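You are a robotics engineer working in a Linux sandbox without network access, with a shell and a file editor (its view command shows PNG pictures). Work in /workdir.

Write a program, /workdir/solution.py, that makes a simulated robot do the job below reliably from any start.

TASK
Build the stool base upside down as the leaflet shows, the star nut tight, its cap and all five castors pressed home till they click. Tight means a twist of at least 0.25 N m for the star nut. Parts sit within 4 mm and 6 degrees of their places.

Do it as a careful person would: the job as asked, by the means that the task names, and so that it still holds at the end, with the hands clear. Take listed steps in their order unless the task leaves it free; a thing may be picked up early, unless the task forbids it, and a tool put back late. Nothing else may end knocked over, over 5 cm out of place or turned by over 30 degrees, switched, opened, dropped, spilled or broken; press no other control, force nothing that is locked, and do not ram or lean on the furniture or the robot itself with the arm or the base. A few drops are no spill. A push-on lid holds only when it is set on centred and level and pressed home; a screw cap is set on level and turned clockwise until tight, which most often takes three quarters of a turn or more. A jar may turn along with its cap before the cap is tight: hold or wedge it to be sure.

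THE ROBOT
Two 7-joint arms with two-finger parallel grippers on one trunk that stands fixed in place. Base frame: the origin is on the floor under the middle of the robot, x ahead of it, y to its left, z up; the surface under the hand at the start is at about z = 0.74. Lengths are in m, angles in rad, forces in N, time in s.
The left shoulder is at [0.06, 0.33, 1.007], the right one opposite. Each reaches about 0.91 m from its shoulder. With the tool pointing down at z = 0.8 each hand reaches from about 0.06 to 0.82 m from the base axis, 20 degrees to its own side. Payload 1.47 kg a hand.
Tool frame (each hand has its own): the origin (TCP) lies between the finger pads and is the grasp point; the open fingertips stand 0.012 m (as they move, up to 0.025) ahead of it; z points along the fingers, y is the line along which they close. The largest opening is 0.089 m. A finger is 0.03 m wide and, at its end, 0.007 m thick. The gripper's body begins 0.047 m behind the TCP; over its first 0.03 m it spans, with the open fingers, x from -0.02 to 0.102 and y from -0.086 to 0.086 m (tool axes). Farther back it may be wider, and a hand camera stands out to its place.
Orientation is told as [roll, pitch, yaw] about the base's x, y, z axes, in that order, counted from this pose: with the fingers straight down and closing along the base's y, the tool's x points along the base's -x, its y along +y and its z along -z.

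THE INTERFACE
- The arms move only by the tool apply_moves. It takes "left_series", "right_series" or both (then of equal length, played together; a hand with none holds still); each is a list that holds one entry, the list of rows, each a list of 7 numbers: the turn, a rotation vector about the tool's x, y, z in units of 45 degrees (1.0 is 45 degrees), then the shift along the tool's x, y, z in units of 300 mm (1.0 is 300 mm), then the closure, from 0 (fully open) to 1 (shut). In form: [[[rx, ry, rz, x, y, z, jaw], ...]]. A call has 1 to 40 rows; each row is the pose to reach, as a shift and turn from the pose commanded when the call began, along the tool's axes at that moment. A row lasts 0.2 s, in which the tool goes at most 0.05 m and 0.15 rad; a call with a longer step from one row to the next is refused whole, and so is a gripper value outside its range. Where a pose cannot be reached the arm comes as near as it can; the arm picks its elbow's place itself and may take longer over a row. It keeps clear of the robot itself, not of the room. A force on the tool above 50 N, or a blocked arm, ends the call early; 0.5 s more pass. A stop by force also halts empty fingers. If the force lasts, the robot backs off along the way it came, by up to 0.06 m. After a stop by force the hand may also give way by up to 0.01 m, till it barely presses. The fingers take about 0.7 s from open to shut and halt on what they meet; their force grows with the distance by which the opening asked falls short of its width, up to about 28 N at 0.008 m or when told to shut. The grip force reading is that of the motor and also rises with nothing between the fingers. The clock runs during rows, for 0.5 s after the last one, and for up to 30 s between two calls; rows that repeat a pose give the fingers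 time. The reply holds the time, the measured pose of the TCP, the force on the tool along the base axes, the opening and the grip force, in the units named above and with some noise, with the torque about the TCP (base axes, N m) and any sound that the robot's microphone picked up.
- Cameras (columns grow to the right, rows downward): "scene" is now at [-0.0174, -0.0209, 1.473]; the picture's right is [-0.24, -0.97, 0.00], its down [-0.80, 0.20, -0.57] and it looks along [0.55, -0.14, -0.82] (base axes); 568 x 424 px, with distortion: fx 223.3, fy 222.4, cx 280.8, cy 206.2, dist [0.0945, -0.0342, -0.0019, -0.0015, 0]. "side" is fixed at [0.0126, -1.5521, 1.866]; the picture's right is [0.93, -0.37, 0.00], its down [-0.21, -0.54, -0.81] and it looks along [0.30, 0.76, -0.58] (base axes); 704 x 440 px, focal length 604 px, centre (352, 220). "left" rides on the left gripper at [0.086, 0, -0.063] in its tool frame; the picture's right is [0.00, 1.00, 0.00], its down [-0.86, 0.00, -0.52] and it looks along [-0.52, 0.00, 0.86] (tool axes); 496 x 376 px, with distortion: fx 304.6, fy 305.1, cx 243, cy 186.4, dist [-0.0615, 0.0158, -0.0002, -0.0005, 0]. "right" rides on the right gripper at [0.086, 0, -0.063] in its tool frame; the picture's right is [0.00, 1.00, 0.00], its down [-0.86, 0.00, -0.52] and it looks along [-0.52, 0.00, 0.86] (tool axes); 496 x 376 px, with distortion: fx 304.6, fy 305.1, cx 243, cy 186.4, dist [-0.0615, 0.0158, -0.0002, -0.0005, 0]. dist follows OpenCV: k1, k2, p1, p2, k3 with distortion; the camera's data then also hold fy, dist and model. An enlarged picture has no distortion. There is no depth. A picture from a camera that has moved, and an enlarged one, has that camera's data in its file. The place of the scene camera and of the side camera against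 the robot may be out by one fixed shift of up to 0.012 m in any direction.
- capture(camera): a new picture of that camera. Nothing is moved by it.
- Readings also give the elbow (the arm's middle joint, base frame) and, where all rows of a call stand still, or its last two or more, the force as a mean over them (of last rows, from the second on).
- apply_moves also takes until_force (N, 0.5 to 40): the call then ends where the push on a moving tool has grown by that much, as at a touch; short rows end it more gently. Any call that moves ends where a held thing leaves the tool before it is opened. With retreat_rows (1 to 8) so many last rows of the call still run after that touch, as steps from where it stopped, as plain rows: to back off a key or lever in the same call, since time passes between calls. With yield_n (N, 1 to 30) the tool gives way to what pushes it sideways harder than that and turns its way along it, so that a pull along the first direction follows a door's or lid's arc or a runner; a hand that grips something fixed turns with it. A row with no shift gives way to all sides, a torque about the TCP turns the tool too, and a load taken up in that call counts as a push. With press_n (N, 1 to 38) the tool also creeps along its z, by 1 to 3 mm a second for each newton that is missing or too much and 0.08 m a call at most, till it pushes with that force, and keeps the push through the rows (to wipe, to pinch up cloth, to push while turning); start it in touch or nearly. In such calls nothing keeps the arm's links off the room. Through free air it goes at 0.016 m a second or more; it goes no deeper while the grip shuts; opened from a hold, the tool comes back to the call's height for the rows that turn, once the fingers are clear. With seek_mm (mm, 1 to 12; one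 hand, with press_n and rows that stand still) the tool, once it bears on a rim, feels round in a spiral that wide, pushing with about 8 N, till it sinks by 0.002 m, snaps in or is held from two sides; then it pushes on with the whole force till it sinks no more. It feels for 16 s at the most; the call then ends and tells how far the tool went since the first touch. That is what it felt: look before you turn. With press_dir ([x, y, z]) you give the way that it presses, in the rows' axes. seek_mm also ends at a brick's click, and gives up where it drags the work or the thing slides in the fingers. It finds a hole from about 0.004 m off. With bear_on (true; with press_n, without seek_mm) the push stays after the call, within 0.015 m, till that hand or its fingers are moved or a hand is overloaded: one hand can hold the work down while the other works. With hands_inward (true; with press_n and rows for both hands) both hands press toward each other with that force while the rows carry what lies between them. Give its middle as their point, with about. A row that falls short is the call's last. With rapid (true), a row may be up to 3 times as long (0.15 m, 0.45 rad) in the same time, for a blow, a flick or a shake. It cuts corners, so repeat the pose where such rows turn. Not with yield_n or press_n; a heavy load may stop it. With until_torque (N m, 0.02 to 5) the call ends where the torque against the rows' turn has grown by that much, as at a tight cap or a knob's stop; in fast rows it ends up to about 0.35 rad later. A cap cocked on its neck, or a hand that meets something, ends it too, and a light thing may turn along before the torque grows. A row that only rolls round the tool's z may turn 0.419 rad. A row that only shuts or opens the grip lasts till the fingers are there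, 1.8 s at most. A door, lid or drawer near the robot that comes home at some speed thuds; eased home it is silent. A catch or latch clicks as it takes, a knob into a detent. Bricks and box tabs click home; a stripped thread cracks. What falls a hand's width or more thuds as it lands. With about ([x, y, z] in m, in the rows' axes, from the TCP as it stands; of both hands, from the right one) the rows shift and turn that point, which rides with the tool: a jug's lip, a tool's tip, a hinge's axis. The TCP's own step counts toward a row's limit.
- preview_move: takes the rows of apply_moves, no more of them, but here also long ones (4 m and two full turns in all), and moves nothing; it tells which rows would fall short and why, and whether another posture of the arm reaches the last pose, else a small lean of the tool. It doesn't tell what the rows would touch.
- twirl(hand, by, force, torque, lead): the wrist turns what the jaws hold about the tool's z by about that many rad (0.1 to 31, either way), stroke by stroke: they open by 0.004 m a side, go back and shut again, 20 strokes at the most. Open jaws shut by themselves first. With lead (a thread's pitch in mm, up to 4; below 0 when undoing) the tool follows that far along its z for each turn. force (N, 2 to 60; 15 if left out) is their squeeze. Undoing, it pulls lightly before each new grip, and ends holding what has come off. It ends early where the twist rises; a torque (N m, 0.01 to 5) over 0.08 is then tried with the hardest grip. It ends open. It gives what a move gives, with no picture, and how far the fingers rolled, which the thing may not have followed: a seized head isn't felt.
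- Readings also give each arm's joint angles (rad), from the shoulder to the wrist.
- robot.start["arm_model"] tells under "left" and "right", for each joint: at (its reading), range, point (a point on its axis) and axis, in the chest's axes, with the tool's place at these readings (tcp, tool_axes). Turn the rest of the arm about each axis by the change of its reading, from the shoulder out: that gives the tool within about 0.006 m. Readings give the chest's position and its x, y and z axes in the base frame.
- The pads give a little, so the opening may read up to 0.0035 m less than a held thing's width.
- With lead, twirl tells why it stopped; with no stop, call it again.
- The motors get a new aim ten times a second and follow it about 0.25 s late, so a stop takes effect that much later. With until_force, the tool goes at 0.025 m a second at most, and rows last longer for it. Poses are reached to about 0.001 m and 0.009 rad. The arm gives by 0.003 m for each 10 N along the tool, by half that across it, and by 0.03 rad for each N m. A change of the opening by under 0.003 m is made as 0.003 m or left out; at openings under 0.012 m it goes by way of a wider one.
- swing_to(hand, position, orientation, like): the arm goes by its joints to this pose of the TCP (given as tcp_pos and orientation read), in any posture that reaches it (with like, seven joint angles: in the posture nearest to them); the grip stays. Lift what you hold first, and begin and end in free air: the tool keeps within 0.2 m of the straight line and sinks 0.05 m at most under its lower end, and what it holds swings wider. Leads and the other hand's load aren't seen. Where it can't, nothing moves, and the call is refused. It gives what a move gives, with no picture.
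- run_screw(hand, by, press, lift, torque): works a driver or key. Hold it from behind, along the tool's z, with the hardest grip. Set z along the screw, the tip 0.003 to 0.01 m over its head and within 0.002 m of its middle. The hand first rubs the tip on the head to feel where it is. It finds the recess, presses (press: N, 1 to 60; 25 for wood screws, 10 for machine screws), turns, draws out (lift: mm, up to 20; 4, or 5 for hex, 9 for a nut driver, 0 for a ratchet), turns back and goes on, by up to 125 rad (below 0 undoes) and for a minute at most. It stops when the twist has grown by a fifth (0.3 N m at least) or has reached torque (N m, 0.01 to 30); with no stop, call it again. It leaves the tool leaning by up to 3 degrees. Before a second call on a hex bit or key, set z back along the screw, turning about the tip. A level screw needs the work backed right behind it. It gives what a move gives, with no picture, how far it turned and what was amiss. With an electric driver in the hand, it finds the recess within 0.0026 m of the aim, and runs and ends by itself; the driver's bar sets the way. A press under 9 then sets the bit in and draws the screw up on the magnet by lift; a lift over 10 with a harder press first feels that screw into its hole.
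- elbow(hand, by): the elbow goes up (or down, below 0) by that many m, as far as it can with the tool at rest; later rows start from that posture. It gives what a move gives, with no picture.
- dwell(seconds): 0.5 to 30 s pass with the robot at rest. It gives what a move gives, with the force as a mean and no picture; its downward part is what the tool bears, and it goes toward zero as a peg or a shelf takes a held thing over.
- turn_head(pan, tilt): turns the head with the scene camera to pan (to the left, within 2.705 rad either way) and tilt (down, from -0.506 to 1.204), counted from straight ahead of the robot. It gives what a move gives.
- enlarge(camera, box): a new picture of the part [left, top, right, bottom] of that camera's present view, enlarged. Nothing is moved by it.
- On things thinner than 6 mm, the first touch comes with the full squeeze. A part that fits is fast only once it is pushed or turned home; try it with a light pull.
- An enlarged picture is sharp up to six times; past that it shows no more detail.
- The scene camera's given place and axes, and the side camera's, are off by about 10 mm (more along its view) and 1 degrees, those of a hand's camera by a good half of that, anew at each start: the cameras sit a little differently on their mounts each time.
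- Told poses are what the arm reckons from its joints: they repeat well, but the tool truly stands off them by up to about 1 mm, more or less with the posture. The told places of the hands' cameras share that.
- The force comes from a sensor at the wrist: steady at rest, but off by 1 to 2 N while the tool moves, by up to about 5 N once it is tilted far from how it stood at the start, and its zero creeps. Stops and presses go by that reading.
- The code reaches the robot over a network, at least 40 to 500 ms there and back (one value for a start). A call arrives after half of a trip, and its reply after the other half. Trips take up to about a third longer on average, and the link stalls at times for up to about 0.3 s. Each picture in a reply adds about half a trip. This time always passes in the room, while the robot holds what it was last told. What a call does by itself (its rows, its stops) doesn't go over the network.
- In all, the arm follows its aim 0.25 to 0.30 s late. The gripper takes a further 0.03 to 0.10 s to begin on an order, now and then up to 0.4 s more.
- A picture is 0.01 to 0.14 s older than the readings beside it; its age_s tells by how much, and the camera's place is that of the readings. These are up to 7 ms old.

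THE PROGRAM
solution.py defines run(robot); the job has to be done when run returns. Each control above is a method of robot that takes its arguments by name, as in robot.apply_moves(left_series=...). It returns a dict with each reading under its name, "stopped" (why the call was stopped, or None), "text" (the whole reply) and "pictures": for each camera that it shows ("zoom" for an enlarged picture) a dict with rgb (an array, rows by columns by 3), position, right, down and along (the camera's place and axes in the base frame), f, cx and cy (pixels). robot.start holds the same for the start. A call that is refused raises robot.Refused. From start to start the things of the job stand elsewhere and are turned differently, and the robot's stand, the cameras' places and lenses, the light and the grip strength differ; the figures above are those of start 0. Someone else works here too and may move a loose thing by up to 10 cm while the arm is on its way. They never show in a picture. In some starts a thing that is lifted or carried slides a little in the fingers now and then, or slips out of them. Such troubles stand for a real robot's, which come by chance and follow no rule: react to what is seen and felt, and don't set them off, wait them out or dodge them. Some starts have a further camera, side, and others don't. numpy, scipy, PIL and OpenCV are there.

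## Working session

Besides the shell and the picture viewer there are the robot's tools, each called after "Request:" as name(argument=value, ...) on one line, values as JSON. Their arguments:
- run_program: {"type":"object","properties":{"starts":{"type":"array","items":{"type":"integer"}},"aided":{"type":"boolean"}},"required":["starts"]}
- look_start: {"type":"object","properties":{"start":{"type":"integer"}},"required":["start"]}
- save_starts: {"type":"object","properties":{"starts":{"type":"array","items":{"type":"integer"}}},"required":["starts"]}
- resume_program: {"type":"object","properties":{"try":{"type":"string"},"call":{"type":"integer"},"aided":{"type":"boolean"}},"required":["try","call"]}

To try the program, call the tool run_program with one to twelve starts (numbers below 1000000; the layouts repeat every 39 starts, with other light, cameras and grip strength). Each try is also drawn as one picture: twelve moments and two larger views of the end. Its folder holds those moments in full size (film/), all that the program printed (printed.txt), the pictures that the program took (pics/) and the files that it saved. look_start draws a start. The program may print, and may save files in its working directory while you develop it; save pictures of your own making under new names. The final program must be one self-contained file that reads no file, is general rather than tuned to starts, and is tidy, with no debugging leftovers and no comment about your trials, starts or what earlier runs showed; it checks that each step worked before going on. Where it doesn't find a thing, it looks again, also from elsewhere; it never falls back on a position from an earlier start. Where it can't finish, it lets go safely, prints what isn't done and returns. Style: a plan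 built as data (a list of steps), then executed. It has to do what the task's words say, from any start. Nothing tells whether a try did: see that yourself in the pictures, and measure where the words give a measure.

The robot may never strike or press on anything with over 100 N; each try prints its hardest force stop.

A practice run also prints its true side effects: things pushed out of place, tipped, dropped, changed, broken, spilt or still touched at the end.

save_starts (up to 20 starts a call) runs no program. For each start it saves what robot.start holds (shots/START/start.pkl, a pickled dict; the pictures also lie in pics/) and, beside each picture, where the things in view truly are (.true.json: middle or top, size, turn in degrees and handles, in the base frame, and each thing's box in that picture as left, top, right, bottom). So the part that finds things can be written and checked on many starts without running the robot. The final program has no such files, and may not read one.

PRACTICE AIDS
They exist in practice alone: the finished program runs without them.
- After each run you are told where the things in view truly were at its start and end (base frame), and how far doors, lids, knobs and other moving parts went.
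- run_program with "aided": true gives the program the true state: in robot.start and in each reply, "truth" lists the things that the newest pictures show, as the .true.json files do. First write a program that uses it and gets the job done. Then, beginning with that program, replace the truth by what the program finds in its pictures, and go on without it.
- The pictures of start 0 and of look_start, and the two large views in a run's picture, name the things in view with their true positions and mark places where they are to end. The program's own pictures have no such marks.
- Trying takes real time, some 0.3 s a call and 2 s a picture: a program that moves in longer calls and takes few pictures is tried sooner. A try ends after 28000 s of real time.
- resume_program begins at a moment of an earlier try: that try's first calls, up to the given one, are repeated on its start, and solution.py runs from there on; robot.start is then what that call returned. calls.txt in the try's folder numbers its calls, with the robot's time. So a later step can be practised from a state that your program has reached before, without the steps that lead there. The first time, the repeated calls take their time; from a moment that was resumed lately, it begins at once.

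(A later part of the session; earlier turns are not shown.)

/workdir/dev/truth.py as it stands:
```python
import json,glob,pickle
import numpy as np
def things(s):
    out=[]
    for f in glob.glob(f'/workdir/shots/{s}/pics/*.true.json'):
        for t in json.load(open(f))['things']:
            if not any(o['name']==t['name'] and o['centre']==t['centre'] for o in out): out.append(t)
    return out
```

Request:
run_program(starts=[2])

```text
start 2: the program ran to its end; ended at 124 s after 85 calls; force stops 0; side effects: none; picture: runs/005_start2/film.png
truly, at the start (base frame, m): base hub middle [0.6, 0.016, 0.778], turned 113.0 degrees; base leg middle [0.335, 0.31, 0.759], turned 89.0 degrees; base leg middle [0.416, 0.451, 0.759], turned 107.0 degrees; base leg middle [0.461, 0.307, 0.759], turned 5.0 degrees; base leg middle [0.476, 0.21, 0.759], turned -158.0 degrees; base leg middle [0.782, 0.482, 0.759], turned 178.0 degrees; clamp plate middle [0.693, -0.369, 0.747], turned -43.0 degrees; hub washer middle [0.667, 0.254, 0.759], turned -78.0 degrees; star nut middle [0.674, 0.406, 0.752], turned 55.0 degrees; thread cap middle [0.799, 0.326, 0.746], turned -86.0 degrees; grey castor middle [0.371, -0.03, 0.764], turned -49.0 degrees; grey castor middle [0.478, -0.537, 0.764], turned -48.0 degrees; grey castor middle [0.385, -0.218, 0.764], turned 45.0 degrees; grey castor middle [0.653, -0.196, 0.764], turned -67.0 degrees; grey castor middle [0.498, -0.15, 0.764], turned 14.0 degrees; peg board middle [0.654, 0.318, 0.752], turned -78.0 degrees
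truly, at the end (base frame, m): base hub middle [0.6, 0.016, 0.778], turned 113.0 degrees; base leg middle [0.335, 0.31, 0.759], turned 89.0 degrees; base leg middle [0.416, 0.451, 0.759], turned 107.0 degrees; base leg middle [0.461, 0.307, 0.759], turned 5.0 degrees; base leg middle [0.476, 0.21, 0.759], turned -158.0 degrees; base leg middle [0.782, 0.482, 0.759], turned 178.0 degrees; clamp plate middle [0.693, -0.369, 0.747], turned -43.0 degrees; hub washer middle [0.667, 0.254, 0.759], turned -78.0 degrees; star nut middle [0.674, 0.406, 0.752], turned 55.0 degrees; thread cap middle [0.799, 0.326, 0.746], turned -86.0 degrees; grey castor middle [0.371, -0.03, 0.764], turned -49.0 degrees; grey castor middle [0.478, -0.537, 0.764], turned -48.0 degrees; grey castor middle [0.385, -0.218, 0.764], turned 45.0 degrees; grey castor middle [0.653, -0.196, 0.764], turned -67.0 degrees; grey castor middle [0.498, -0.15, 0.764], turned 14.0 degrees; castor block middle [0.446, -0.375, 0.754], turned -90.0 degrees
22.884895324707
legT 1 [ 0.0003 -0.0005  0.0005] None [-1.943, 0.353, 2.499, 2.66, -0.501, 0.976, -0.639] 40.5 825.3504493236542
legT 2 [ 0.0006  0.0003 -0.    ] None [-1.988, 0.787, 2.461, 2.943, -0.873, 0.955, -1.452] 43.1 827.729398727417
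legT 3 [ 0.0435 -0.0127  0.0038] None [-2.075, 0.962, 2.574, 3.084, -0.958, 0.97, -1.513] 44.6 829.2521677017212
legS 0 [-0.0002 -0.0002 -0.0009] None [-1.463, 0.887, 1.534, 2.192, -0.705, 1.632, -2.602] 49.7 832.8685238361359
legS 1 [ 0.0189 -0.018   0.0001] None [-1.546, 2.053, 2.044, 2.449, -1.339, 2.349, -3.065] 52.3 834.8380670547485
legS 2 [0.0601 0.0095 0.0022] None [-2.25, 2.053, 1.916, 2.927, -1.375, 1.927, -2.962] 54.3 837.3143532276154
wash 0 [-0.0203  0.0058  0.0614] None [-0.047, 1.232, 1.04, 0.337, -0.878, 2.054, -2.889] 61.0 842.3885593414307
wash 1 [-0.0003  0.0004 -0.0007] None [-1.107, 0.716, 1.288, 2.229, -1.522, 0.627, -1.927] 63.6 844.3907058238983
wash 2 [ 0.     -0.0005 -0.0003] None [-0.361, 0.857, 1.025, 1.571, -1.154, 1.388, -0.979] 66.5 847.1052107810974
nut 0 [-0.0111 -0.0293  0.0744] None [-0.222, 1.21, 1.026, 0.36, -0.927, 2.005, -2.873] 72.0 852.2578234672546
nut 1 [-0.0009 -0.0004 -0.0002] None [-1.442, 0.86, 1.307, 2.204, -1.496, 0.59, -2.313] 74.6 854.3626253604889
nut 2 [ 0.0003  0.0004 -0.0001] None [-0.74, 0.819, 1.089, 1.733, -1.234, 1.255, -1.143] 77.4 856.9493231773376
cap 0 [-0.0393  0.0066  0.099 ] None [-0.171, 1.194, 1.101, 0.414, -1.07, 1.747, -2.634] 82.5 861.397198677063
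cap 1 [-0.0006 -0.0009  0.0005] None [-0.908, 1.037, 1.15, 1.737, -1.473, 0.74, -2.293] 84.7 863.2772581577301
cas 0 [ 0.0008 -0.0004  0.0014] None [0.623, 0.744, -0.499, 1.337, 0.412, 1.689, -3.056] 92.5 868.6794145107269
cas 1 [-0.0005  0.0004  0.0002] None [0.932, -0.154, -0.503, 2.658, -0.817, 0.333, -1.981] 95.1 870.5553843975067
cas 2 [-0.0202  0.0215 -0.0011] None [1.805, -1.733, -1.401, 2.457, -1.576, 1.382, -3.065] 98.2 873.3765637874603
cas 3 [-0.0003 -0.0011 -0.0004] None [2.616, -1.281, -1.457, 2.059, -1.489, 1.888, -0.576] 103.0 876.7982378005981
cas 4 [-0.0005  0.0001 -0.0003] None [2.306, -1.318, -1.506, 1.796, -1.065, 1.593, 1.499] 108.1 880.8105037212372
plate 0 [-0.041  0.044  0.084] None [2.978, -1.182, -2.112, 0.394, -0.895, 2.054, 2.766] 114.6 886.3815011978149
plate 1 [0.     0.0002 0.0008] None [2.925, -0.319, -3.005, 2.328, -0.031, -0.038, 3.075] 118.3 889.6016166210175
leaf 0 [-0.0852 -0.3006 -0.0811] None [2.995, -0.073, -3.009, 2.211, 0.054, 0.337, 3.067] 123.7 893.9284036159515
```

```bash
cd /workdir; cat > dev/mont.py <<'E'
import sys,cv2,numpy as np,os
def mont(files,cols,out='/workdir/dev/m.png',w=496,label=True):
    ims=[]
    for f in files:
        im=cv2.imread(f) if isinstance(f,str) else f
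        h=int(w*0.758)
        s=min(w/im.shape[1],h/im.shape[0]); im=cv2.resize(im,None,fx=s,fy=s,interpolation=cv2.INTER_AREA if s<1 else cv2.INTER_CUBIC)
        c=np.zeros((h,w,3),np.uint8); c[:min(h,im.shape[0]),:min(w,im.shape[1])]=im[:h,:w]
        if label and isinstance(f,str): cv2.putText(c,os.path.basename(f)[:-4],(3,12),0,0.45,(0,255,255),1)
        ims.append(c)
    while len(ims)%cols: ims.append(np.zeros_like(ims[0]))
    cv2.imwrite(out,np.vstack([np.hstack(ims[i:i+cols]) for i in range(0,len(ims),cols)]))
if __name__=='__main__': mont(sys.argv[3:],int(sys.argv[1]),w=int(sys.argv[2]))
E
cd runs/005_start2; python3 ../../dev/mont.py 3 496 hub?_zoom.png leg?_zoom.png; cp ../../dev/m.png ../../dev/m1.png;  python3 ../../dev/mont.py 3 496 legT?_zoom.png legS?_zoom.png plate?_zoom.png; cp ../../dev/m.png ../../dev/m2.png; python3 ../../dev/mont.py 3 496 cas?_zoom.png wash[12]_zoom.png nut[12]_zoom.png cap1_zoom.png
```

```text
(no output)
```

View /workdir/dev/m1.png

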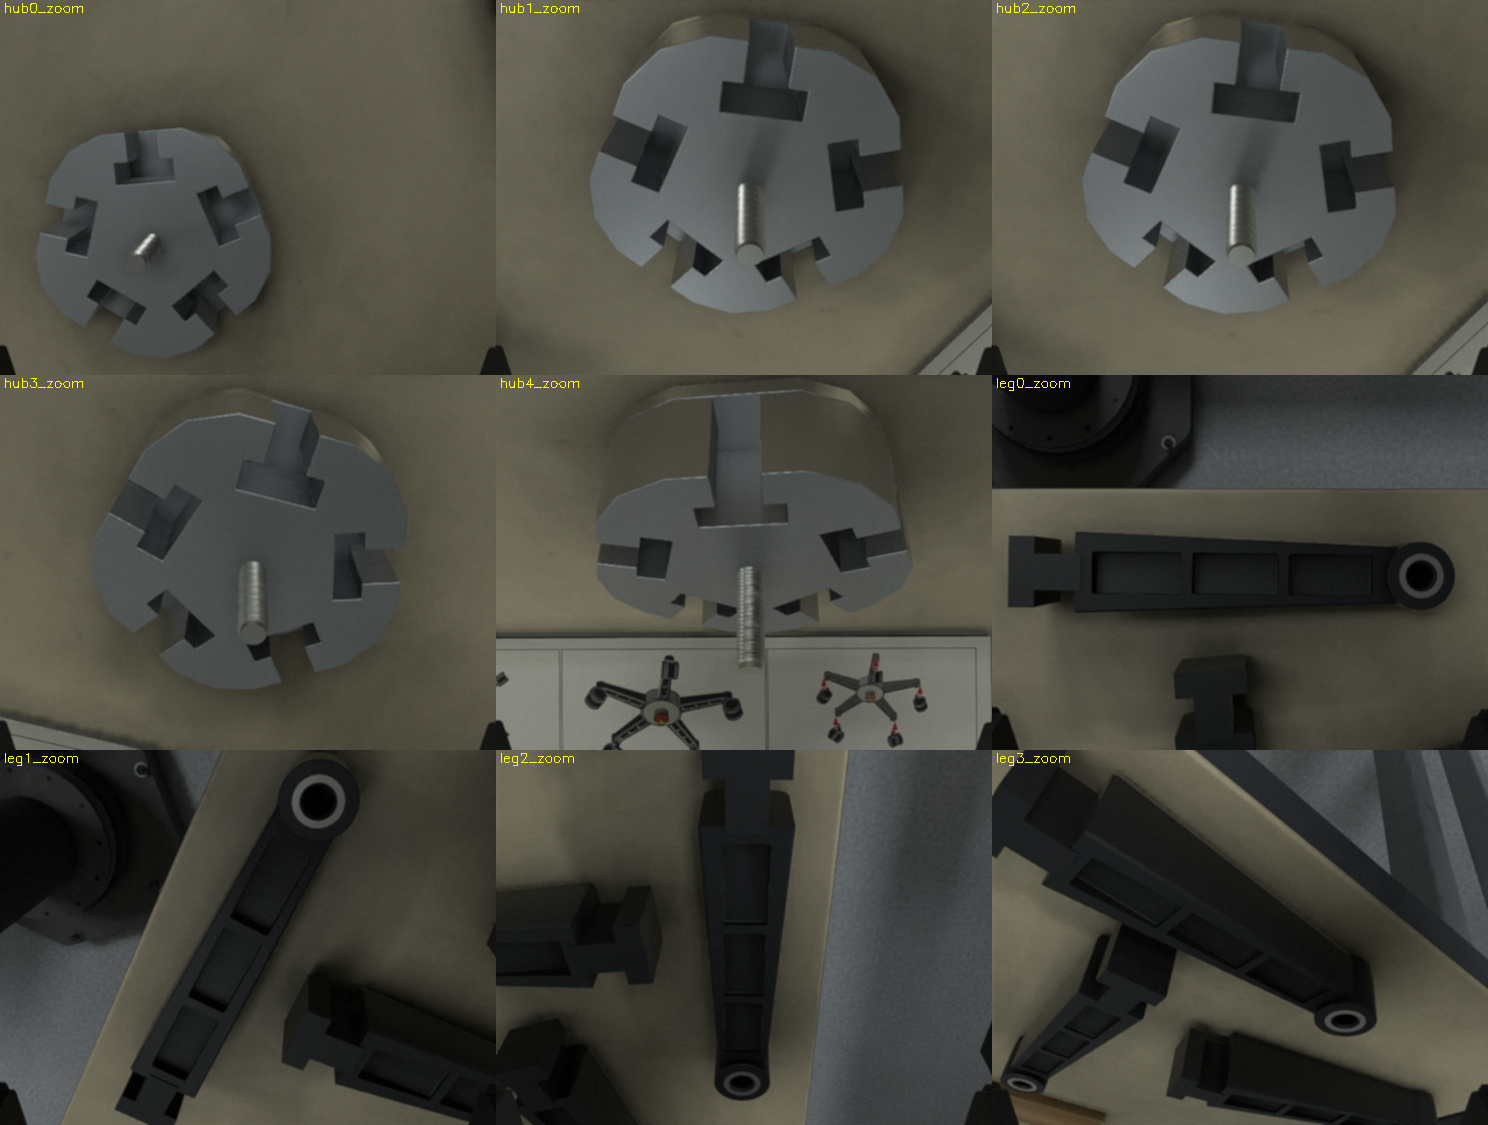

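View /workdir/dev/m2.png

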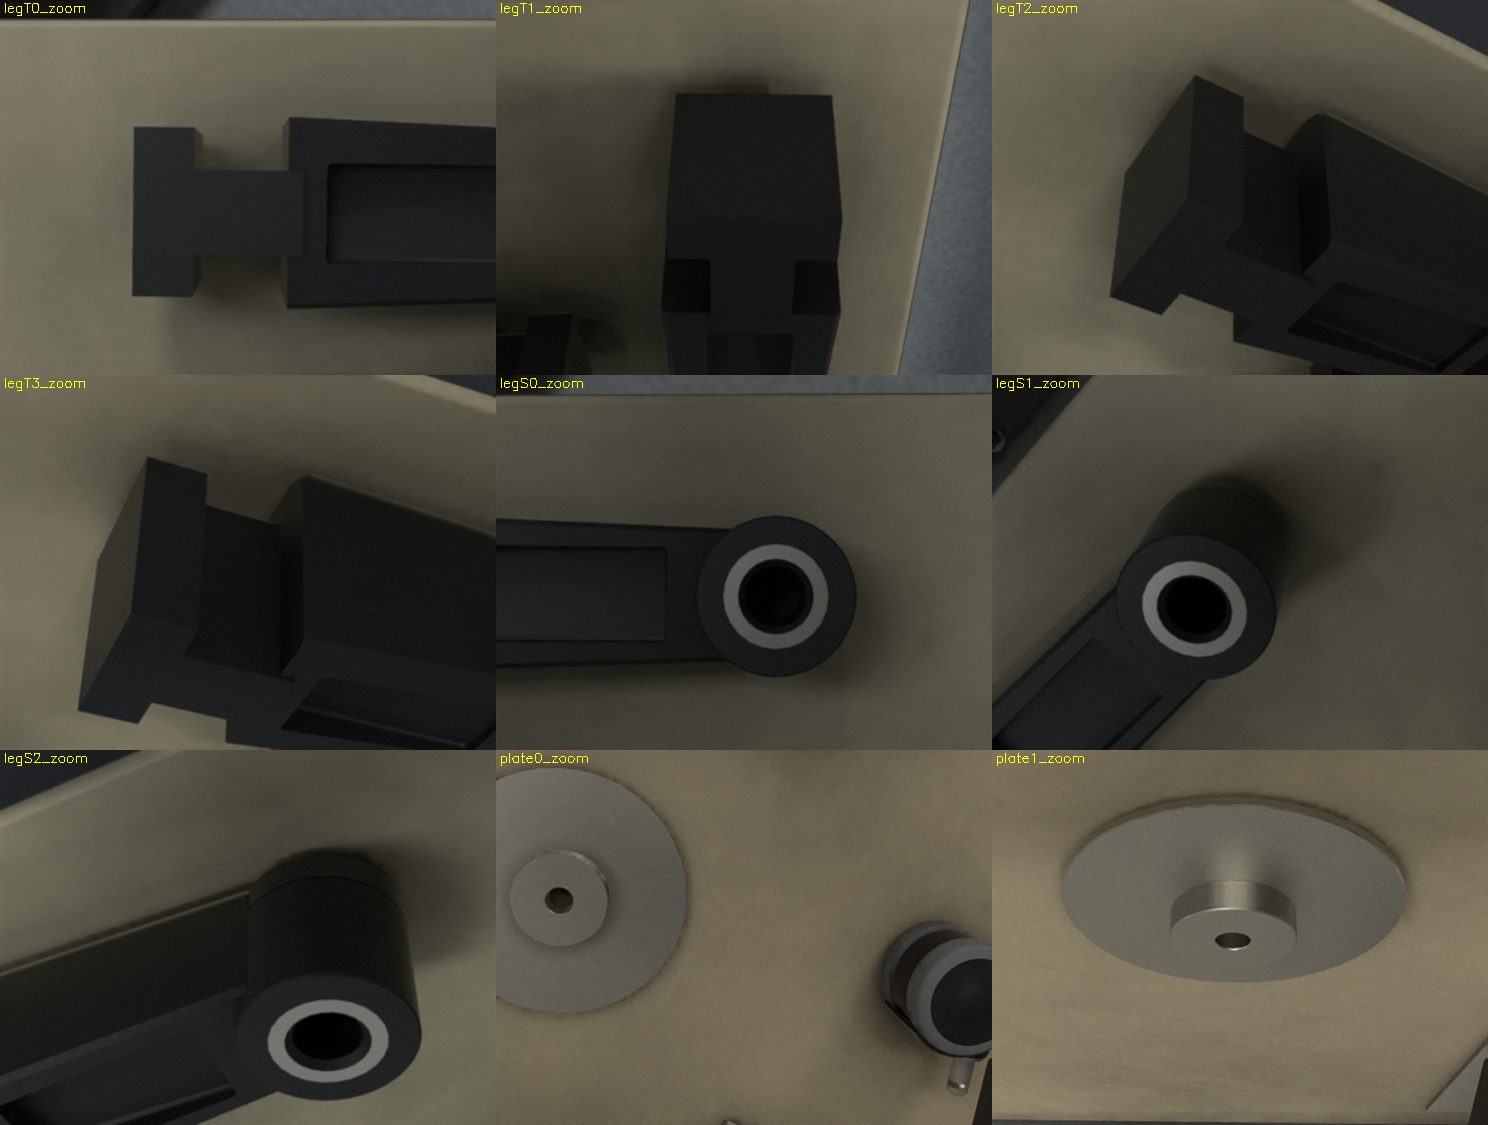

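View /workdir/dev/m.png

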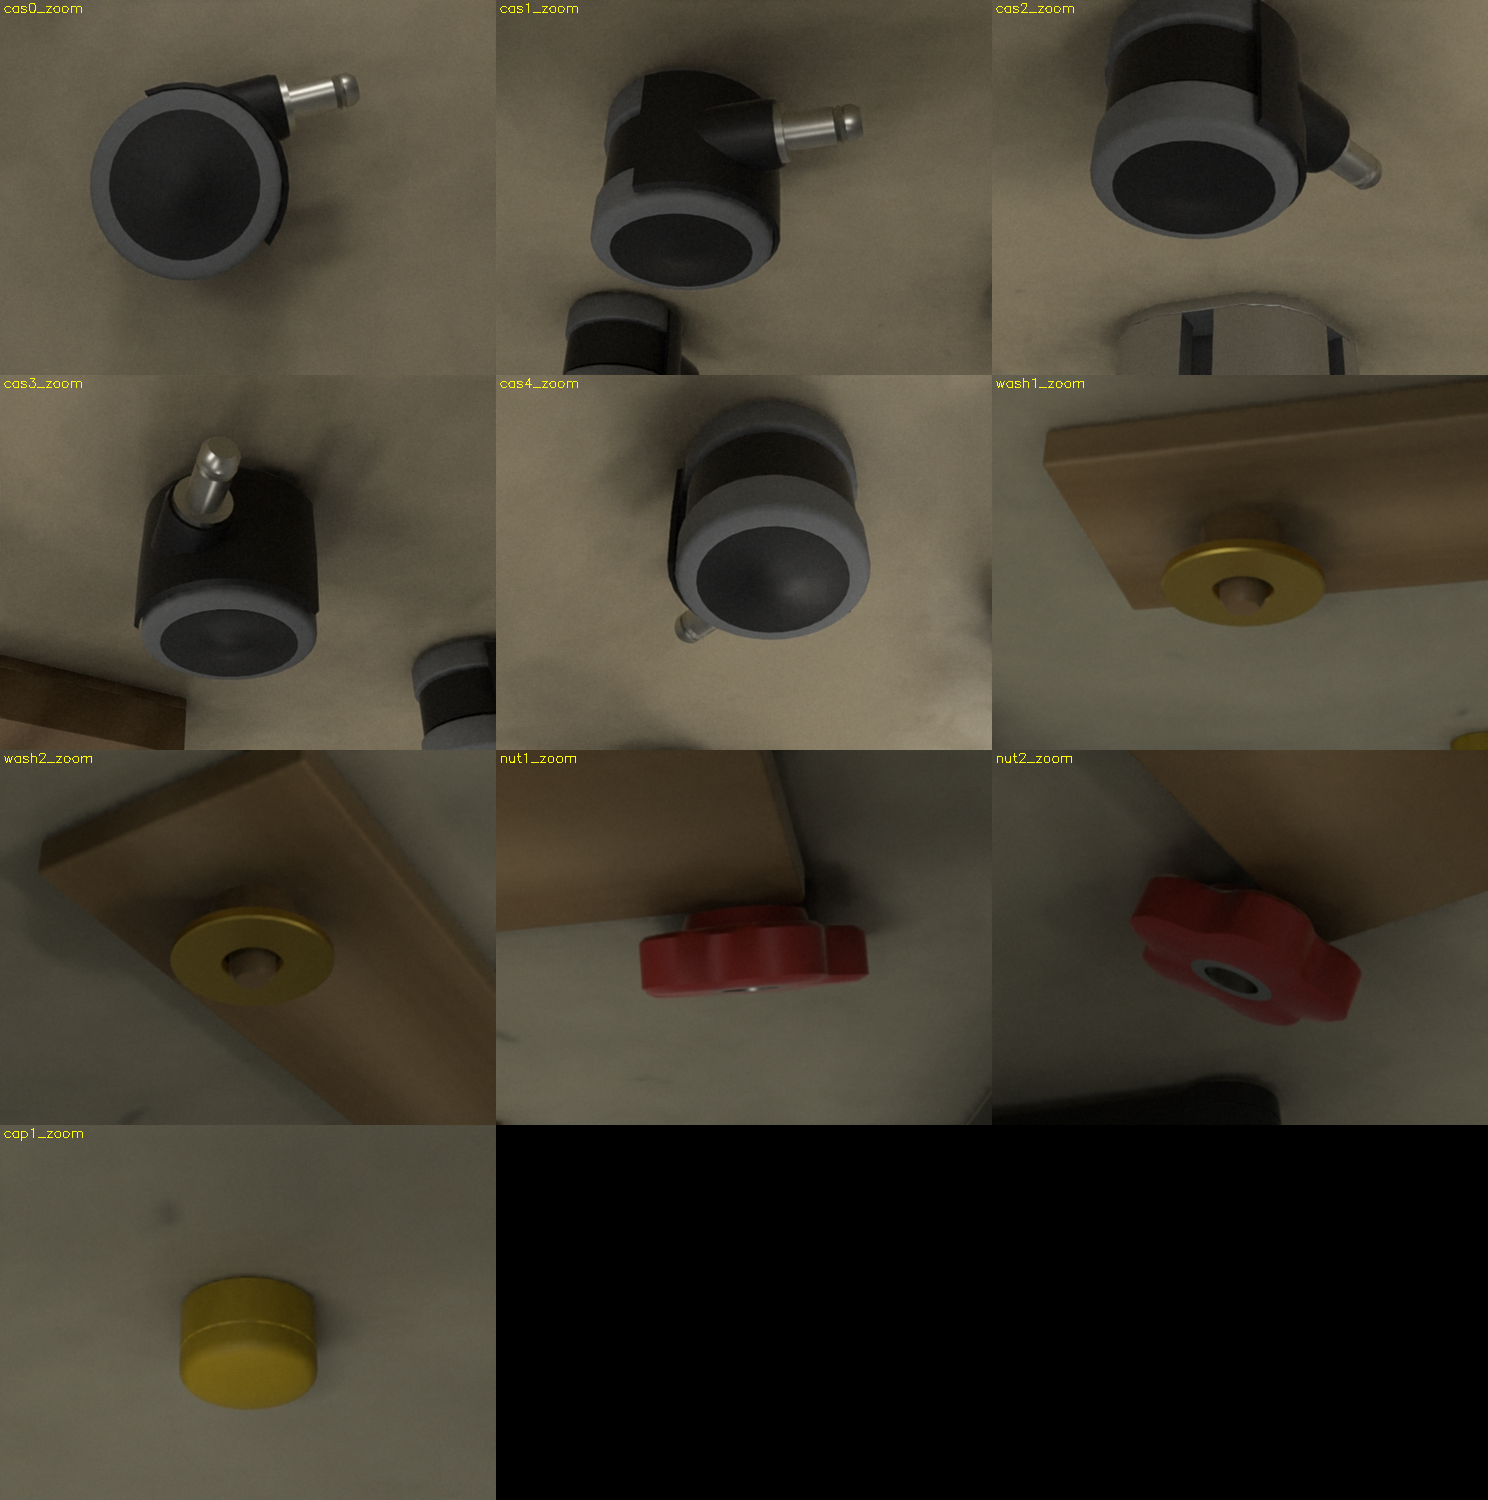

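```bash
cd /workdir/dev
cat > rect.py <<'E'
import pickle,numpy as np,cv2
def load(f):
    d=pickle.load(open(f,'rb')); return list(d['pictures'].values())[0]
def proj(p,X):
    Y=(X-p['position'])@np.array([p['right'],p['down'],p['along']]).T
    return np.stack([Y[...,0]/Y[...,2]*p['f']+p['cx'],Y[...,1]/Y[...,2]*p['f']+p['cy']],-1)
def rect(p,c,yaw,hx,hy,res,gain=1.,grid=0.005):
    u,v=np.meshgrid(np.arange(-hx,hx,res),np.arange(hy,-hy,-res))
    X=np.stack([c[0]+u*np.cos(yaw)-v*np.sin(yaw),c[1]+u*np.sin(yaw)+v*np.cos(yaw),u*0+c[2]],-1)
    m=proj(p,X).astype(np.float32)
    im=cv2.remap(p['rgb'][:,:,::-1].copy(),m[...,0],m[...,1],cv2.INTER_CUBIC)
    im=(255*np.clip(im/255.*gain,0,1)**0.7).astype(np.uint8)
    for a in np.arange(-0.2,0.2,grid):
        for b in np.arange(-0.2,0.2,grid):
            big=abs(round(a/0.01)*0.01-a)<1e-6 and abs(round(b/0.01)*0.01-b)<1e-6
            cv2.circle(im,(int(round((a+hx)/res)),int(round((hy-b)/res))),1 if big else 0,(0,255,255) if abs(a)+abs(b)>1e-6 else (0,0,255),-1)
    return im
E
python3 -c "
from rect import *
D='../runs/005_start2/'
a=rect(load(D+'hub3_zoom.png'.replace('_zoom.png','.pkl')),[0.6,0.016,0.782],np.radians(113),0.07,0.07,0.0002,1.5)
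b=rect(load(D+'hub1.pkl'),[0.6,0.016,0.782],np.radians(113),0.07,0.07,0.0002,1.5)
c=rect(load(D+'leg0.pkl'),[0.335,0.31,0.778],np.radians(89),0.105,0.025,0.00015,2.5)
cv2.imwrite('m.png',np.vstack([np.hstack([a,b])[:,:1400],c[:,:1400]]))
"
```

```text
(no output)
```

View /workdir/dev/m.png

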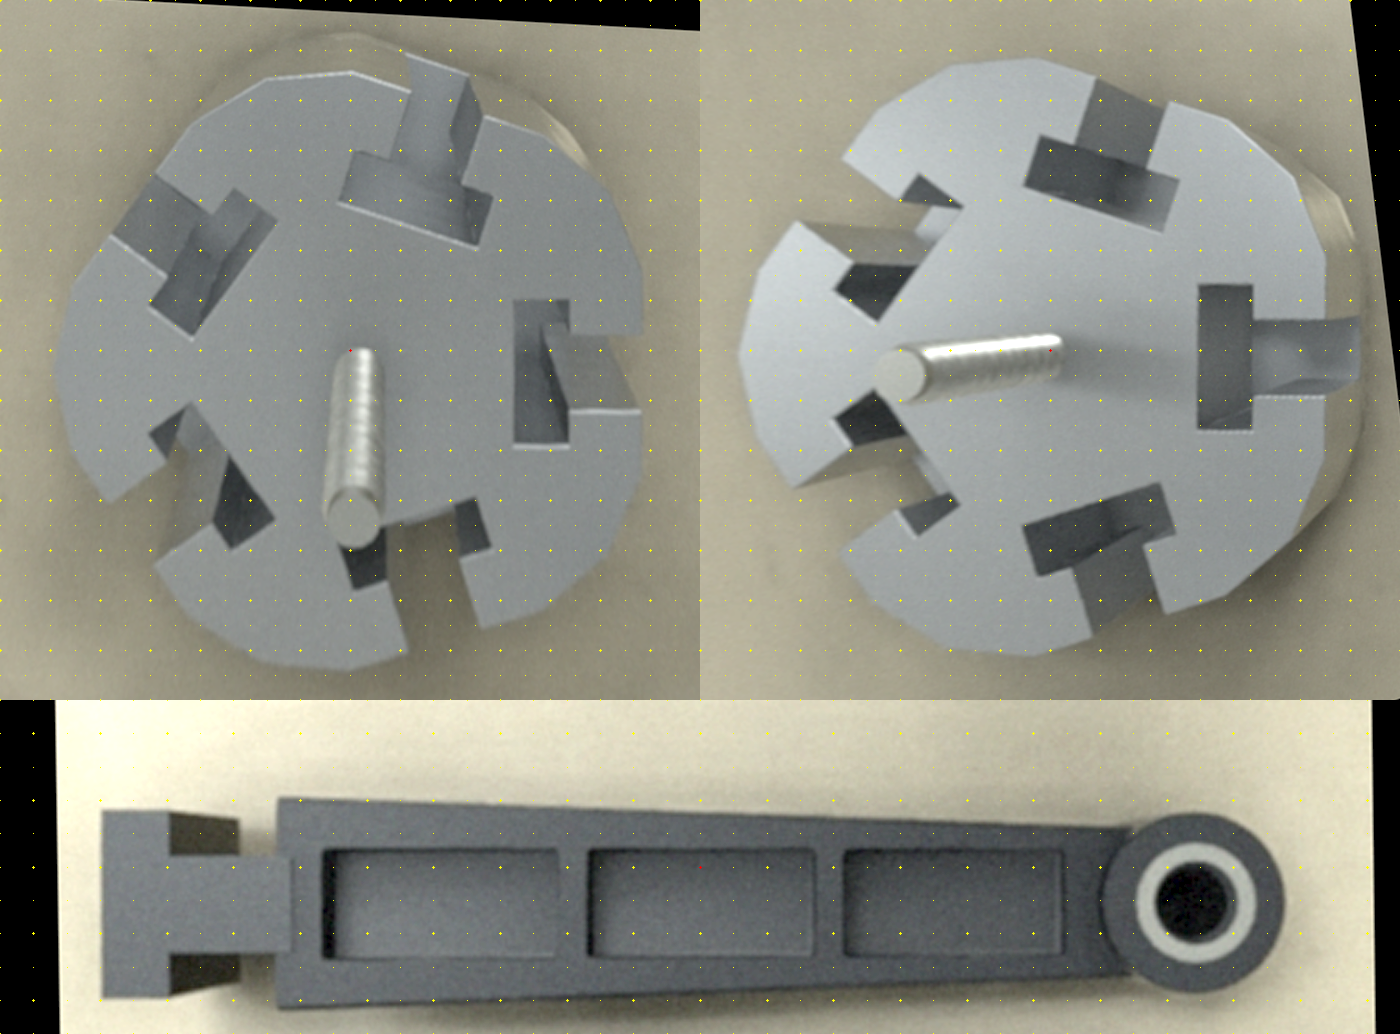

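```bash
cd /workdir/dev; cat > meas.py <<'E'
import pickle,numpy as np,cv2
from scipy.spatial.transform import Rotation as Rot
from scipy.optimize import least_squares
from scipy.ndimage import map_coordinates, gaussian_filter
from rect import load
def seg(a,b,n=12):
    a=np.array(a,float);b=np.array(b,float);t=np.linspace(0.12,0.88,n)[:,None]
    return a+(b-a)*t,np.tile((b-a)/np.linalg.norm(b-a),(n,1))
AX={'z':(0,1,2),'y':(2,0,1),'x':(1,2,0)}
def circ(c,r,ax='z',n=36,a0=0,a1=360):
    i,j,k=AX[ax];a=np.radians(np.linspace(a0,a1,n,endpoint=False));P=np.zeros((n,3));T=P.copy()
    P[:,i]=r*np.cos(a);P[:,j]=r*np.sin(a);T[:,i]=-np.sin(a);T[:,j]=np.cos(a)
    return P+np.array(c),T
def sil(c,r,l,eye,ax='z',n=8):
    i,j,k=AX[ax];d=eye-np.array(c);D=np.hypot(d[i],d[j]);a=np.arctan2(d[j],d[i]);b=np.arccos(min(1,r/D));out=[]
    for s in(1,-1):
        p=np.array(c,float);p[i]+=r*np.cos(a+s*b);p[j]+=r*np.sin(a+s*b);q=p.copy();q[k]+=l;out.append(seg(p,q,n))
    return out
def poly(pts,z,n=8): return [seg([*a,z],[*b,z],n) for a,b in zip(pts[:-1],pts[1:])]
def box(P,lo,hi): return np.max(np.maximum(np.array(lo)-P,P-np.array(hi)),-1)
def cyl(P,c,r,l,ax='z'):
    i,j,k=AX[ax];Q=P-np.array(c);return np.maximum(np.hypot(Q[...,i],Q[...,j])-r,np.maximum(-Q[...,k],Q[...,k]-l))
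def rz(a): return Rot.from_euler('z',a,degrees=True).as_matrix()
# all in mm
def hub(s,eye):
    E=[]
    for k in range(5):
        R=rz(72*k);o=[]
        o+=poly([(s['ro'],s['nw']),(s['r1'],s['nw']),(s['r1'],s['hw']),(s['r0'],s['hw']),(s['r0'],-s['hw']),(s['r1'],-s['hw']),(s['r1'],-s['nw']),(s['ro'],-s['nw'])],s['H'],6)
        for g in(1,-1):
            o+=poly([(s['ro'],g*s['nw']),(s['ro'],g*s['fy']),(s['R']*np.cos(np.radians(36)),g*s['R']*np.sin(np.radians(36)))],s['H'],6)
            o+=[seg([s['ro'],g*s['nw'],s['fl']],[s['ro'],g*s['nw'],s['H']],6)]
        o+=[seg([s['ro'],-s['nw'],s['fl']],[s['ro'],s['nw'],s['fl']],6)]
        E+=[(P@R.T,T@R.T) for P,T in o]
    return E+sil([0,0,s['H']],s['rs'],s['top']-s['H'],eye)+[circ([0,0,s['top']],s['rt'],n=16)]
def hubS(s,P):
    d=cyl(P,[0,0,0],s['ro'],s['H'])
    for k in range(5):
        Q=P@rz(72*k)
        d=np.maximum(d,-np.minimum(box(Q,[s['r0'],-s['hw'],s['fl']],[s['r1'],s['hw'],99]),box(Q,[s['r0'],-s['nw'],s['fl']],[99,s['nw'],99])))
    return np.minimum(d,cyl(P,[0,0,0],s['rs'],s['top']))
def leg(s,eye):
    E=poly([(s['xb']+1,s['nw']),(s['x1'],s['nw']),(s['x1'],s['hw']),(s['x0'],s['hw']),(s['x0'],-s['hw']),(s['x1'],-s['hw']),(s['x1'],-s['nw']),(s['xb']+1,-s['nw'])],s['H'],8)
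    for g in(1,-1):
        E+=poly([(s['xb'],g*s['nw']),(s['xb'],g*s['w0'])],s['Hb'],5)+[seg([s['xb'],g*s['w0'],s['Hb']],[64,g*s['w1'],s['Hb1']],30)]
        E+=[seg([s['x0'],g*s['hw'],s['zt']],[s['x0'],g*s['hw'],s['H']]),seg([s['x1'],g*s['hw'],s['zt']],[s['x1'],g*s['hw'],s['H']]),seg([s['x0'],g*s['hw'],s['zt']],[s['x1'],g*s['hw'],s['zt']],6)]
        E+=[seg([s['xb'],g*s['wb0'],s['zb0']],[64,g*s['wb1'],s['zb1']],30)]
    E+=[seg([s['x0'],-s['hw'],s['zt']],[s['x0'],s['hw'],s['zt']])]
    c=[s['xs'],0,s['Hs']]
    return E+[circ(c,s['rb'],a0=-120,a1=120),circ(c,s['ro']),circ(c,s['ri'])]+sil([s['xs'],0,8],s['rb'],s['Hs']-8,eye)
def legS(s,P):
    b=np.maximum(box(P,[s['xb'],-99,1],[70,99,s['Hb']-0.3]),abs(P[...,1])-(s['w0']+(s['w1']-s['w0'])*(P[...,0]-s['xb'])/(64-s['xb'])))
    return np.minimum.reduce([box(P,[s['x0'],-s['hw'],s['zt']],[s['x1'],s['hw'],s['H']]),box(P,[s['x0'],-s['nw'],s['zt']],[s['xb'],s['nw'],s['H']]),b,cyl(P,[s['xs'],0,0],s['rb'],s['Hs'])])
class Prob:
    def __init__(s): s.x={}; s.fix=set(); s.obs=[]; s.prior={}
    def shape(s,n,d,fix=()):
        for k,v in d.items():
            s.x[n,k]=float(v); s.prior[n,k]=(v,3.)
            if k in fix: s.fix.add((n,k))
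    def get(s,n,x): return {k[1]:v for k,v in x.items() if k[0]==n}
    def frame(s,o,x):
        p=o['p'];c=s.get(o['cam'],x);q=s.get(o['pose'],x)
        Rc=np.array([p['right'],p['down'],p['along']]).T; pc=p['position']*1000+Rc@[c['x'],c['y'],c['z']]
        Rc=Rc@Rot.from_rotvec([c['a'],c['b'],c['c']],degrees=True).as_matrix()
        Ro=Rot.from_euler('xyz',[q.get('roll',0),q.get('pitch',0),q['yaw']],degrees=True).as_matrix(); po=np.array([q['x'],q['y'],q['z']])
        return Ro.T@(pc-po),Ro.T@Rc
    def proj(s,o,x):
        eye,R=s.frame(o,x);E=o['edges'](s.get(o['shape'],x),eye);P=np.vstack([e[0] for e in E]);T=np.vstack([e[1] for e in E]);p=o['p']
        f=lambda X:(lambda Y:Y[:,:2]/Y[:,2:]*p['f']+[p['cx'],p['cy']])((X-eye)@R)
        return f(P),f(P+T*0.1),P,eye
    def match(s,rng):
        for o in s.obs:
            u,u2,P,eye=s.proj(o,s.x);t=u2-u;L=np.linalg.norm(t,axis=1,keepdims=True);t/=L+1e-9;n=t[:,::-1]*[1,-1]
            d=eye-P;D=np.linalg.norm(d,axis=1,keepdims=True);d/=D
            vis=o['solid'](s.get(o['shape'],s.x),P[:,None]+d[:,None]*np.linspace(1,70,50)[None,:,None]).min(1)>-0.35
            px=o['p']['f']/D.mean();r=max(3,int(rng*px));k=np.arange(-r,r+1)
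            S=u[:,None,None]+n[:,None,None]*k[None,:,None,None]+t[:,None,None]*np.arange(-3,4)[None,None,:,None]
            h,w=o['im'].shape[:2];vis&=(S[...,0].min((1,2))>0)&(S[...,1].min((1,2))>0)&(S[...,0].max((1,2))<w-1)&(S[...,1].max((1,2))<h-1)
            pr=np.stack([map_coordinates(o['im'][...,c],[S[...,1],S[...,0]],order=1).mean(2) for c in range(3)],-1)
            g=np.linalg.norm(np.gradient(pr,axis=1),axis=-1);gw=g/(g+4)*np.exp(-0.5*(k/(r*0.8))**2)
            pk=np.zeros_like(g,bool);pk[:,1:-1]=(g[:,1:-1]>=g[:,:-2])&(g[:,1:-1]>=g[:,2:]);j=np.clip((gw*pk).argmax(1),1,len(k)-2);I=np.arange(len(u))
            a,b,c=g[I,j-1],g[I,j],g[I,j+1];off=k[j]+np.clip(0.5*(a-c)/(a-2*b+c-1e-9),-1,1)
            o['ok']=vis&(b>1.5)&pk[I,j];o['q']=u+n*off[:,None];o['n']=n;o['px']=px;o['vis']=vis;o['w']=b/(b+3)
    def solve(s,rng,free=None):
        s.match(rng);keys=[k for k in s.x if k not in s.fix and (free is None or k[0] in free)]
        def res(v):
            x=dict(s.x);x.update(zip(keys,v));r=[]
            for o in s.obs: r.append((((s.proj(o,x)[0]-o['q'])*o['n']).sum(1)/o['px']*o['w'])[o['ok']])
            return np.concatenate(r+[[0.1*(x[k]-s.prior[k][0])/s.prior[k][1] for k in keys if k in s.prior]])
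        v=np.array([s.x[k] for k in keys]);r=res(v);J=np.stack([(res(v+0.01*e)-r)/0.01 for e in np.eye(len(v))],1);dv=0*v
        for i in range(8):
            w=1/(1+((r+J@dv)/(rng*0.25))**2);dv=-np.linalg.solve(J.T@(J*w[:,None])+1e-5*np.eye(len(v)),J.T@(w*r))
        s.x.update(zip(keys,v+dv));return np.median(abs(r+J@dv))
    def add(s,f,cam,shape,pose,edges,solid):
        p=load(f);s.obs.append(dict(p=p,im=gaussian_filter(p['rgb'].astype(float),(0.8,0.8,0)),cam=cam,shape=shape,pose=pose,edges=edges,solid=solid))
    def draw(s):
        s.match(1);out=[]
        for o in s.obs:
            im=(255*np.clip(o['p']['rgb'][:,:,::-1]/170,0,1)**0.6).astype(np.uint8).copy();u=s.proj(o,s.x)[0]
            for p,ok,v in zip(u,o['ok'],o['vis']):
                if v: cv2.circle(im,(int(p[0]*16),int(p[1]*16)),12,(0,255,0) if ok else (0,0,255),-1,cv2.LINE_AA,4)
            out.append(im)
        return out
    def show(s):
        for n in dict.fromkeys(k[0] for k in s.x): print(n,{k:round(float(v),2) for k,v in s.get(n,s.x).items()})
if __name__=='__main__':
    from mont import mont
    D='../runs/005_start2/';P=Prob()
    P.shape('cl',dict(x=0,y=0,z=0,a=0,b=0,c=0))
    P.shape('hub',dict(r0=32,r1=43,ro=57.5,nw=7.7,hw=14.6,fy=19,R=60,H=42,fl=4,rs=4.6,rt=4.2,top=76))
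    P.shape('ph',dict(x=600,y=16,z=740,yaw=113),fix=['z'])
    P.shape('leg',dict(x0=-89,x1=-79,xb=-62.5,nw=7.2,hw=14,w0=16,w1=11,H=38,Hb=37.5,Hb1=37.5,zt=1,wb0=14,wb1=10,zb0=1,zb1=1,xs=75.5,Hs=38,rb=13.5,ro=9,ri=6),fix=['x0'])
    P.shape('pl',dict(x=335,y=310,z=740,yaw=89),fix=['z'])
    for i in range(5): P.add(D+f'hub{i}.pkl','cl','hub','ph',hub,hubS)
    P.add(D+'leg0.pkl','cl','leg','pl',leg,legS)
    P.x['cl','x']=5.; 
    for r in(6,5,4,3,2,2): print(P.solve(r,['cl']))
    for n in ['leg1','leg2','leg3']+[f'legT{i}' for i in range(4)]+[f'legS{i}' for i in range(3)]: P.add(D+n+'.pkl','cl','leg','pl',leg,legS)
    for r in(3,2): print(P.solve(r,['cl','ph','pl']))
    for r in(3,2,2,1.5,1,1,0.7): print(P.solve(r))
    P.show(); o=P.draw(); mont(o[:12],4,w=400); pickle.dump(P.x,open('meas1.pkl','wb'))
E
time python3 meas.py
python3 -c "
import pickle,numpy as np
from base0 import *
for s in range(0,39,3):
    st=pickle.load(open(f'../shots/{s}/start.pkl','rb'))
    o=[]
    for h in('left','right'):
        p=st['pictures'][h];R=np.array(st['arm_model'][h]['tool_axes']).T
        o+=[np.round(R.T@(p['position']-st[h+'_tcp_pos']),4),np.round(R.T@p['along'],3),p['f']]
    print(s,*o,p['rgb'].shape,st['pictures']['scene']['f'],st['pictures']['scene']['rgb'].shape,st['pictures']['scene']['position'])
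"
```

```text
1.2215258219056322
0.6646041785286312
0.5713877593013368
0.5144775016863197
0.34808326893617825
0.3123288757062914
0.5105515353612626
0.36108891716792774
0.23810955612046356
0.1100617097439553
0.10146088989383664
0.09493889278229467
0.09171475086697063
0.09100128759153342
0.08736749033495961
cl {'x': 1.03, 'y': -5.61, 'z': 3.84, 'a': -0.21, 'b': -0.3, 'c': -0.28}
hub {'r0': 30.63, 'r1': 41.51, 'ro': 55.96, 'nw': 7.5, 'hw': 14.44, 'fy': 20.02, 'R': 60.97, 'H': 37.74, 'fl': 5.68, 'rs': 3.73, 'rt': 5.01, 'top': 71.11}
ph {'x': 599.95, 'y': 18.05, 'z': 740.0, 'yaw': 112.82}
leg {'x0': -89.0, 'x1': -78.98, 'xb': -63.39, 'nw': 7.09, 'hw': 14.0, 'w0': 16.05, 'w1': 11.92, 'H': 38.18, 'Hb': 37.46, 'Hb1': 23.2, 'zt': 0.56, 'wb0': 14.0, 'wb1': 10.0, 'zb0': 1.0, 'zb1': 1.0, 'xs': 75.07, 'Hs': 30.0, 'rb': 13.84, 'ro': 9.04, 'ri': 6.38}
pl {'x': 335.62, 'y': 310.61, 'z': 740.0, 'yaw': 89.27}
0 [ 0.0856 -0.0005 -0.063 ] [-0.517  0.     0.856] 304.6 [ 0.0862  0.0007 -0.0631] [-0.517  0.     0.856] 304.6 (376, 496, 3) 223.3 (424, 568, 3) [-0.0174 -0.0209  1.473 ]
3 [ 0.0871  0.0005 -0.0634] [-0.518 -0.     0.856] 304.6 [ 0.0862 -0.0003 -0.0629] [-0.517 -0.     0.856] 304.6 (376, 496, 3) 270.1 (424, 568, 3) [-0.011  -0.0033  1.4772]
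6 [ 0.0853  0.0003 -0.0631] [-0.518 -0.001  0.855] 304.6 [ 0.0866  0.0004 -0.0631] [-0.518 -0.001  0.856] 304.6 (376, 496, 3) 249.9 (424, 568, 3) [-0.0125 -0.0047  1.4757]
9 [ 0.0849 -0.     -0.0632] [-0.518 -0.     0.856] 304.6 [ 0.0862  0.0006 -0.0631] [-0.518 -0.001  0.856] 304.6 (376, 496, 3) 229.0 (424, 568, 3) [-0.0146 -0.0052  1.4733]
12 [ 0.0858 -0.0007 -0.063 ] [-0.519 -0.002  0.855] 304.6 [ 0.0858  0.0003 -0.0629] [-0.519 -0.002  0.855] 304.6 (376, 496, 3) 225.8 (424, 568, 3) [-0.0154  0.009   1.4728]
15 [ 0.0854 -0.0004 -0.0633] [-0.518 -0.002  0.855] 304.6 [ 0.0862  0.0003 -0.0631] [-0.518 -0.002  0.855] 304.6 (376, 496, 3) 274.8 (424, 568, 3) [-0.0103  0.0078  1.4784]
18 [ 0.0865  0.001  -0.0633] [-0.516 -0.002  0.856] 304.6 [ 0.0867 -0.0005 -0.063 ] [-0.517 -0.001  0.856] 304.6 (376, 496, 3) 240.0 (424, 568, 3) [-0.0144 -0.0129  1.4743]
21 [ 0.0862 -0.0004 -0.0631] [-0.517  0.001  0.856] 304.6 [ 0.0858  0.0004 -0.0631] [-0.517  0.001  0.856] 304.6 (376, 496, 3) 247.0 (424, 568, 3) [-0.0144 -0.0102  1.474 ]
24 [ 0.0864  0.0005 -0.0625] [-0.518 -0.     0.855] 304.6 [ 0.0866  0.0003 -0.0629] [-0.518 -0.001  0.855] 304.6 (376, 496, 3) 261.5 (424, 568, 3) [-0.0105  0.0045  1.4779]
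27 [ 0.0858 -0.0005 -0.0632] [-0.516 -0.001  0.856] 304.6 [ 0.086   0.0008 -0.0627] [-0.516 -0.001  0.856] 304.6 (376, 496, 3) 244.2 (424, 568, 3) [-0.0075 -0.0016  1.4815]
30 [ 0.0857 -0.0003 -0.0632] [-0.517  0.001  0.856] 304.6 [ 0.0861  0.0005 -0.0631] [-0.517  0.001  0.856] 304.6 (376, 496, 3) 262.1 (424, 568, 3) [-0.0095 -0.0025  1.4791]
33 [ 0.0864  0.0006 -0.0629] [-0.518 -0.001  0.855] 304.6 [ 0.0866  0.0001 -0.0629] [-0.518 -0.001  0.855] 304.6 (376, 496, 3) 271.2 (424, 568, 3) [-0.0163 -0.0127  1.4723]
36 [ 0.0857 -0.0004 -0.0633] [-0.517 -0.001  0.856] 304.6 [ 0.0859  0.0003 -0.063 ] [-0.517 -0.001  0.856] 304.6 (376, 496, 3) 271.3 (424, 568, 3) [-0.01   -0.002   1.4784]
real	0m9.282s
user	0m9.703s
sys	0m0.313s
```

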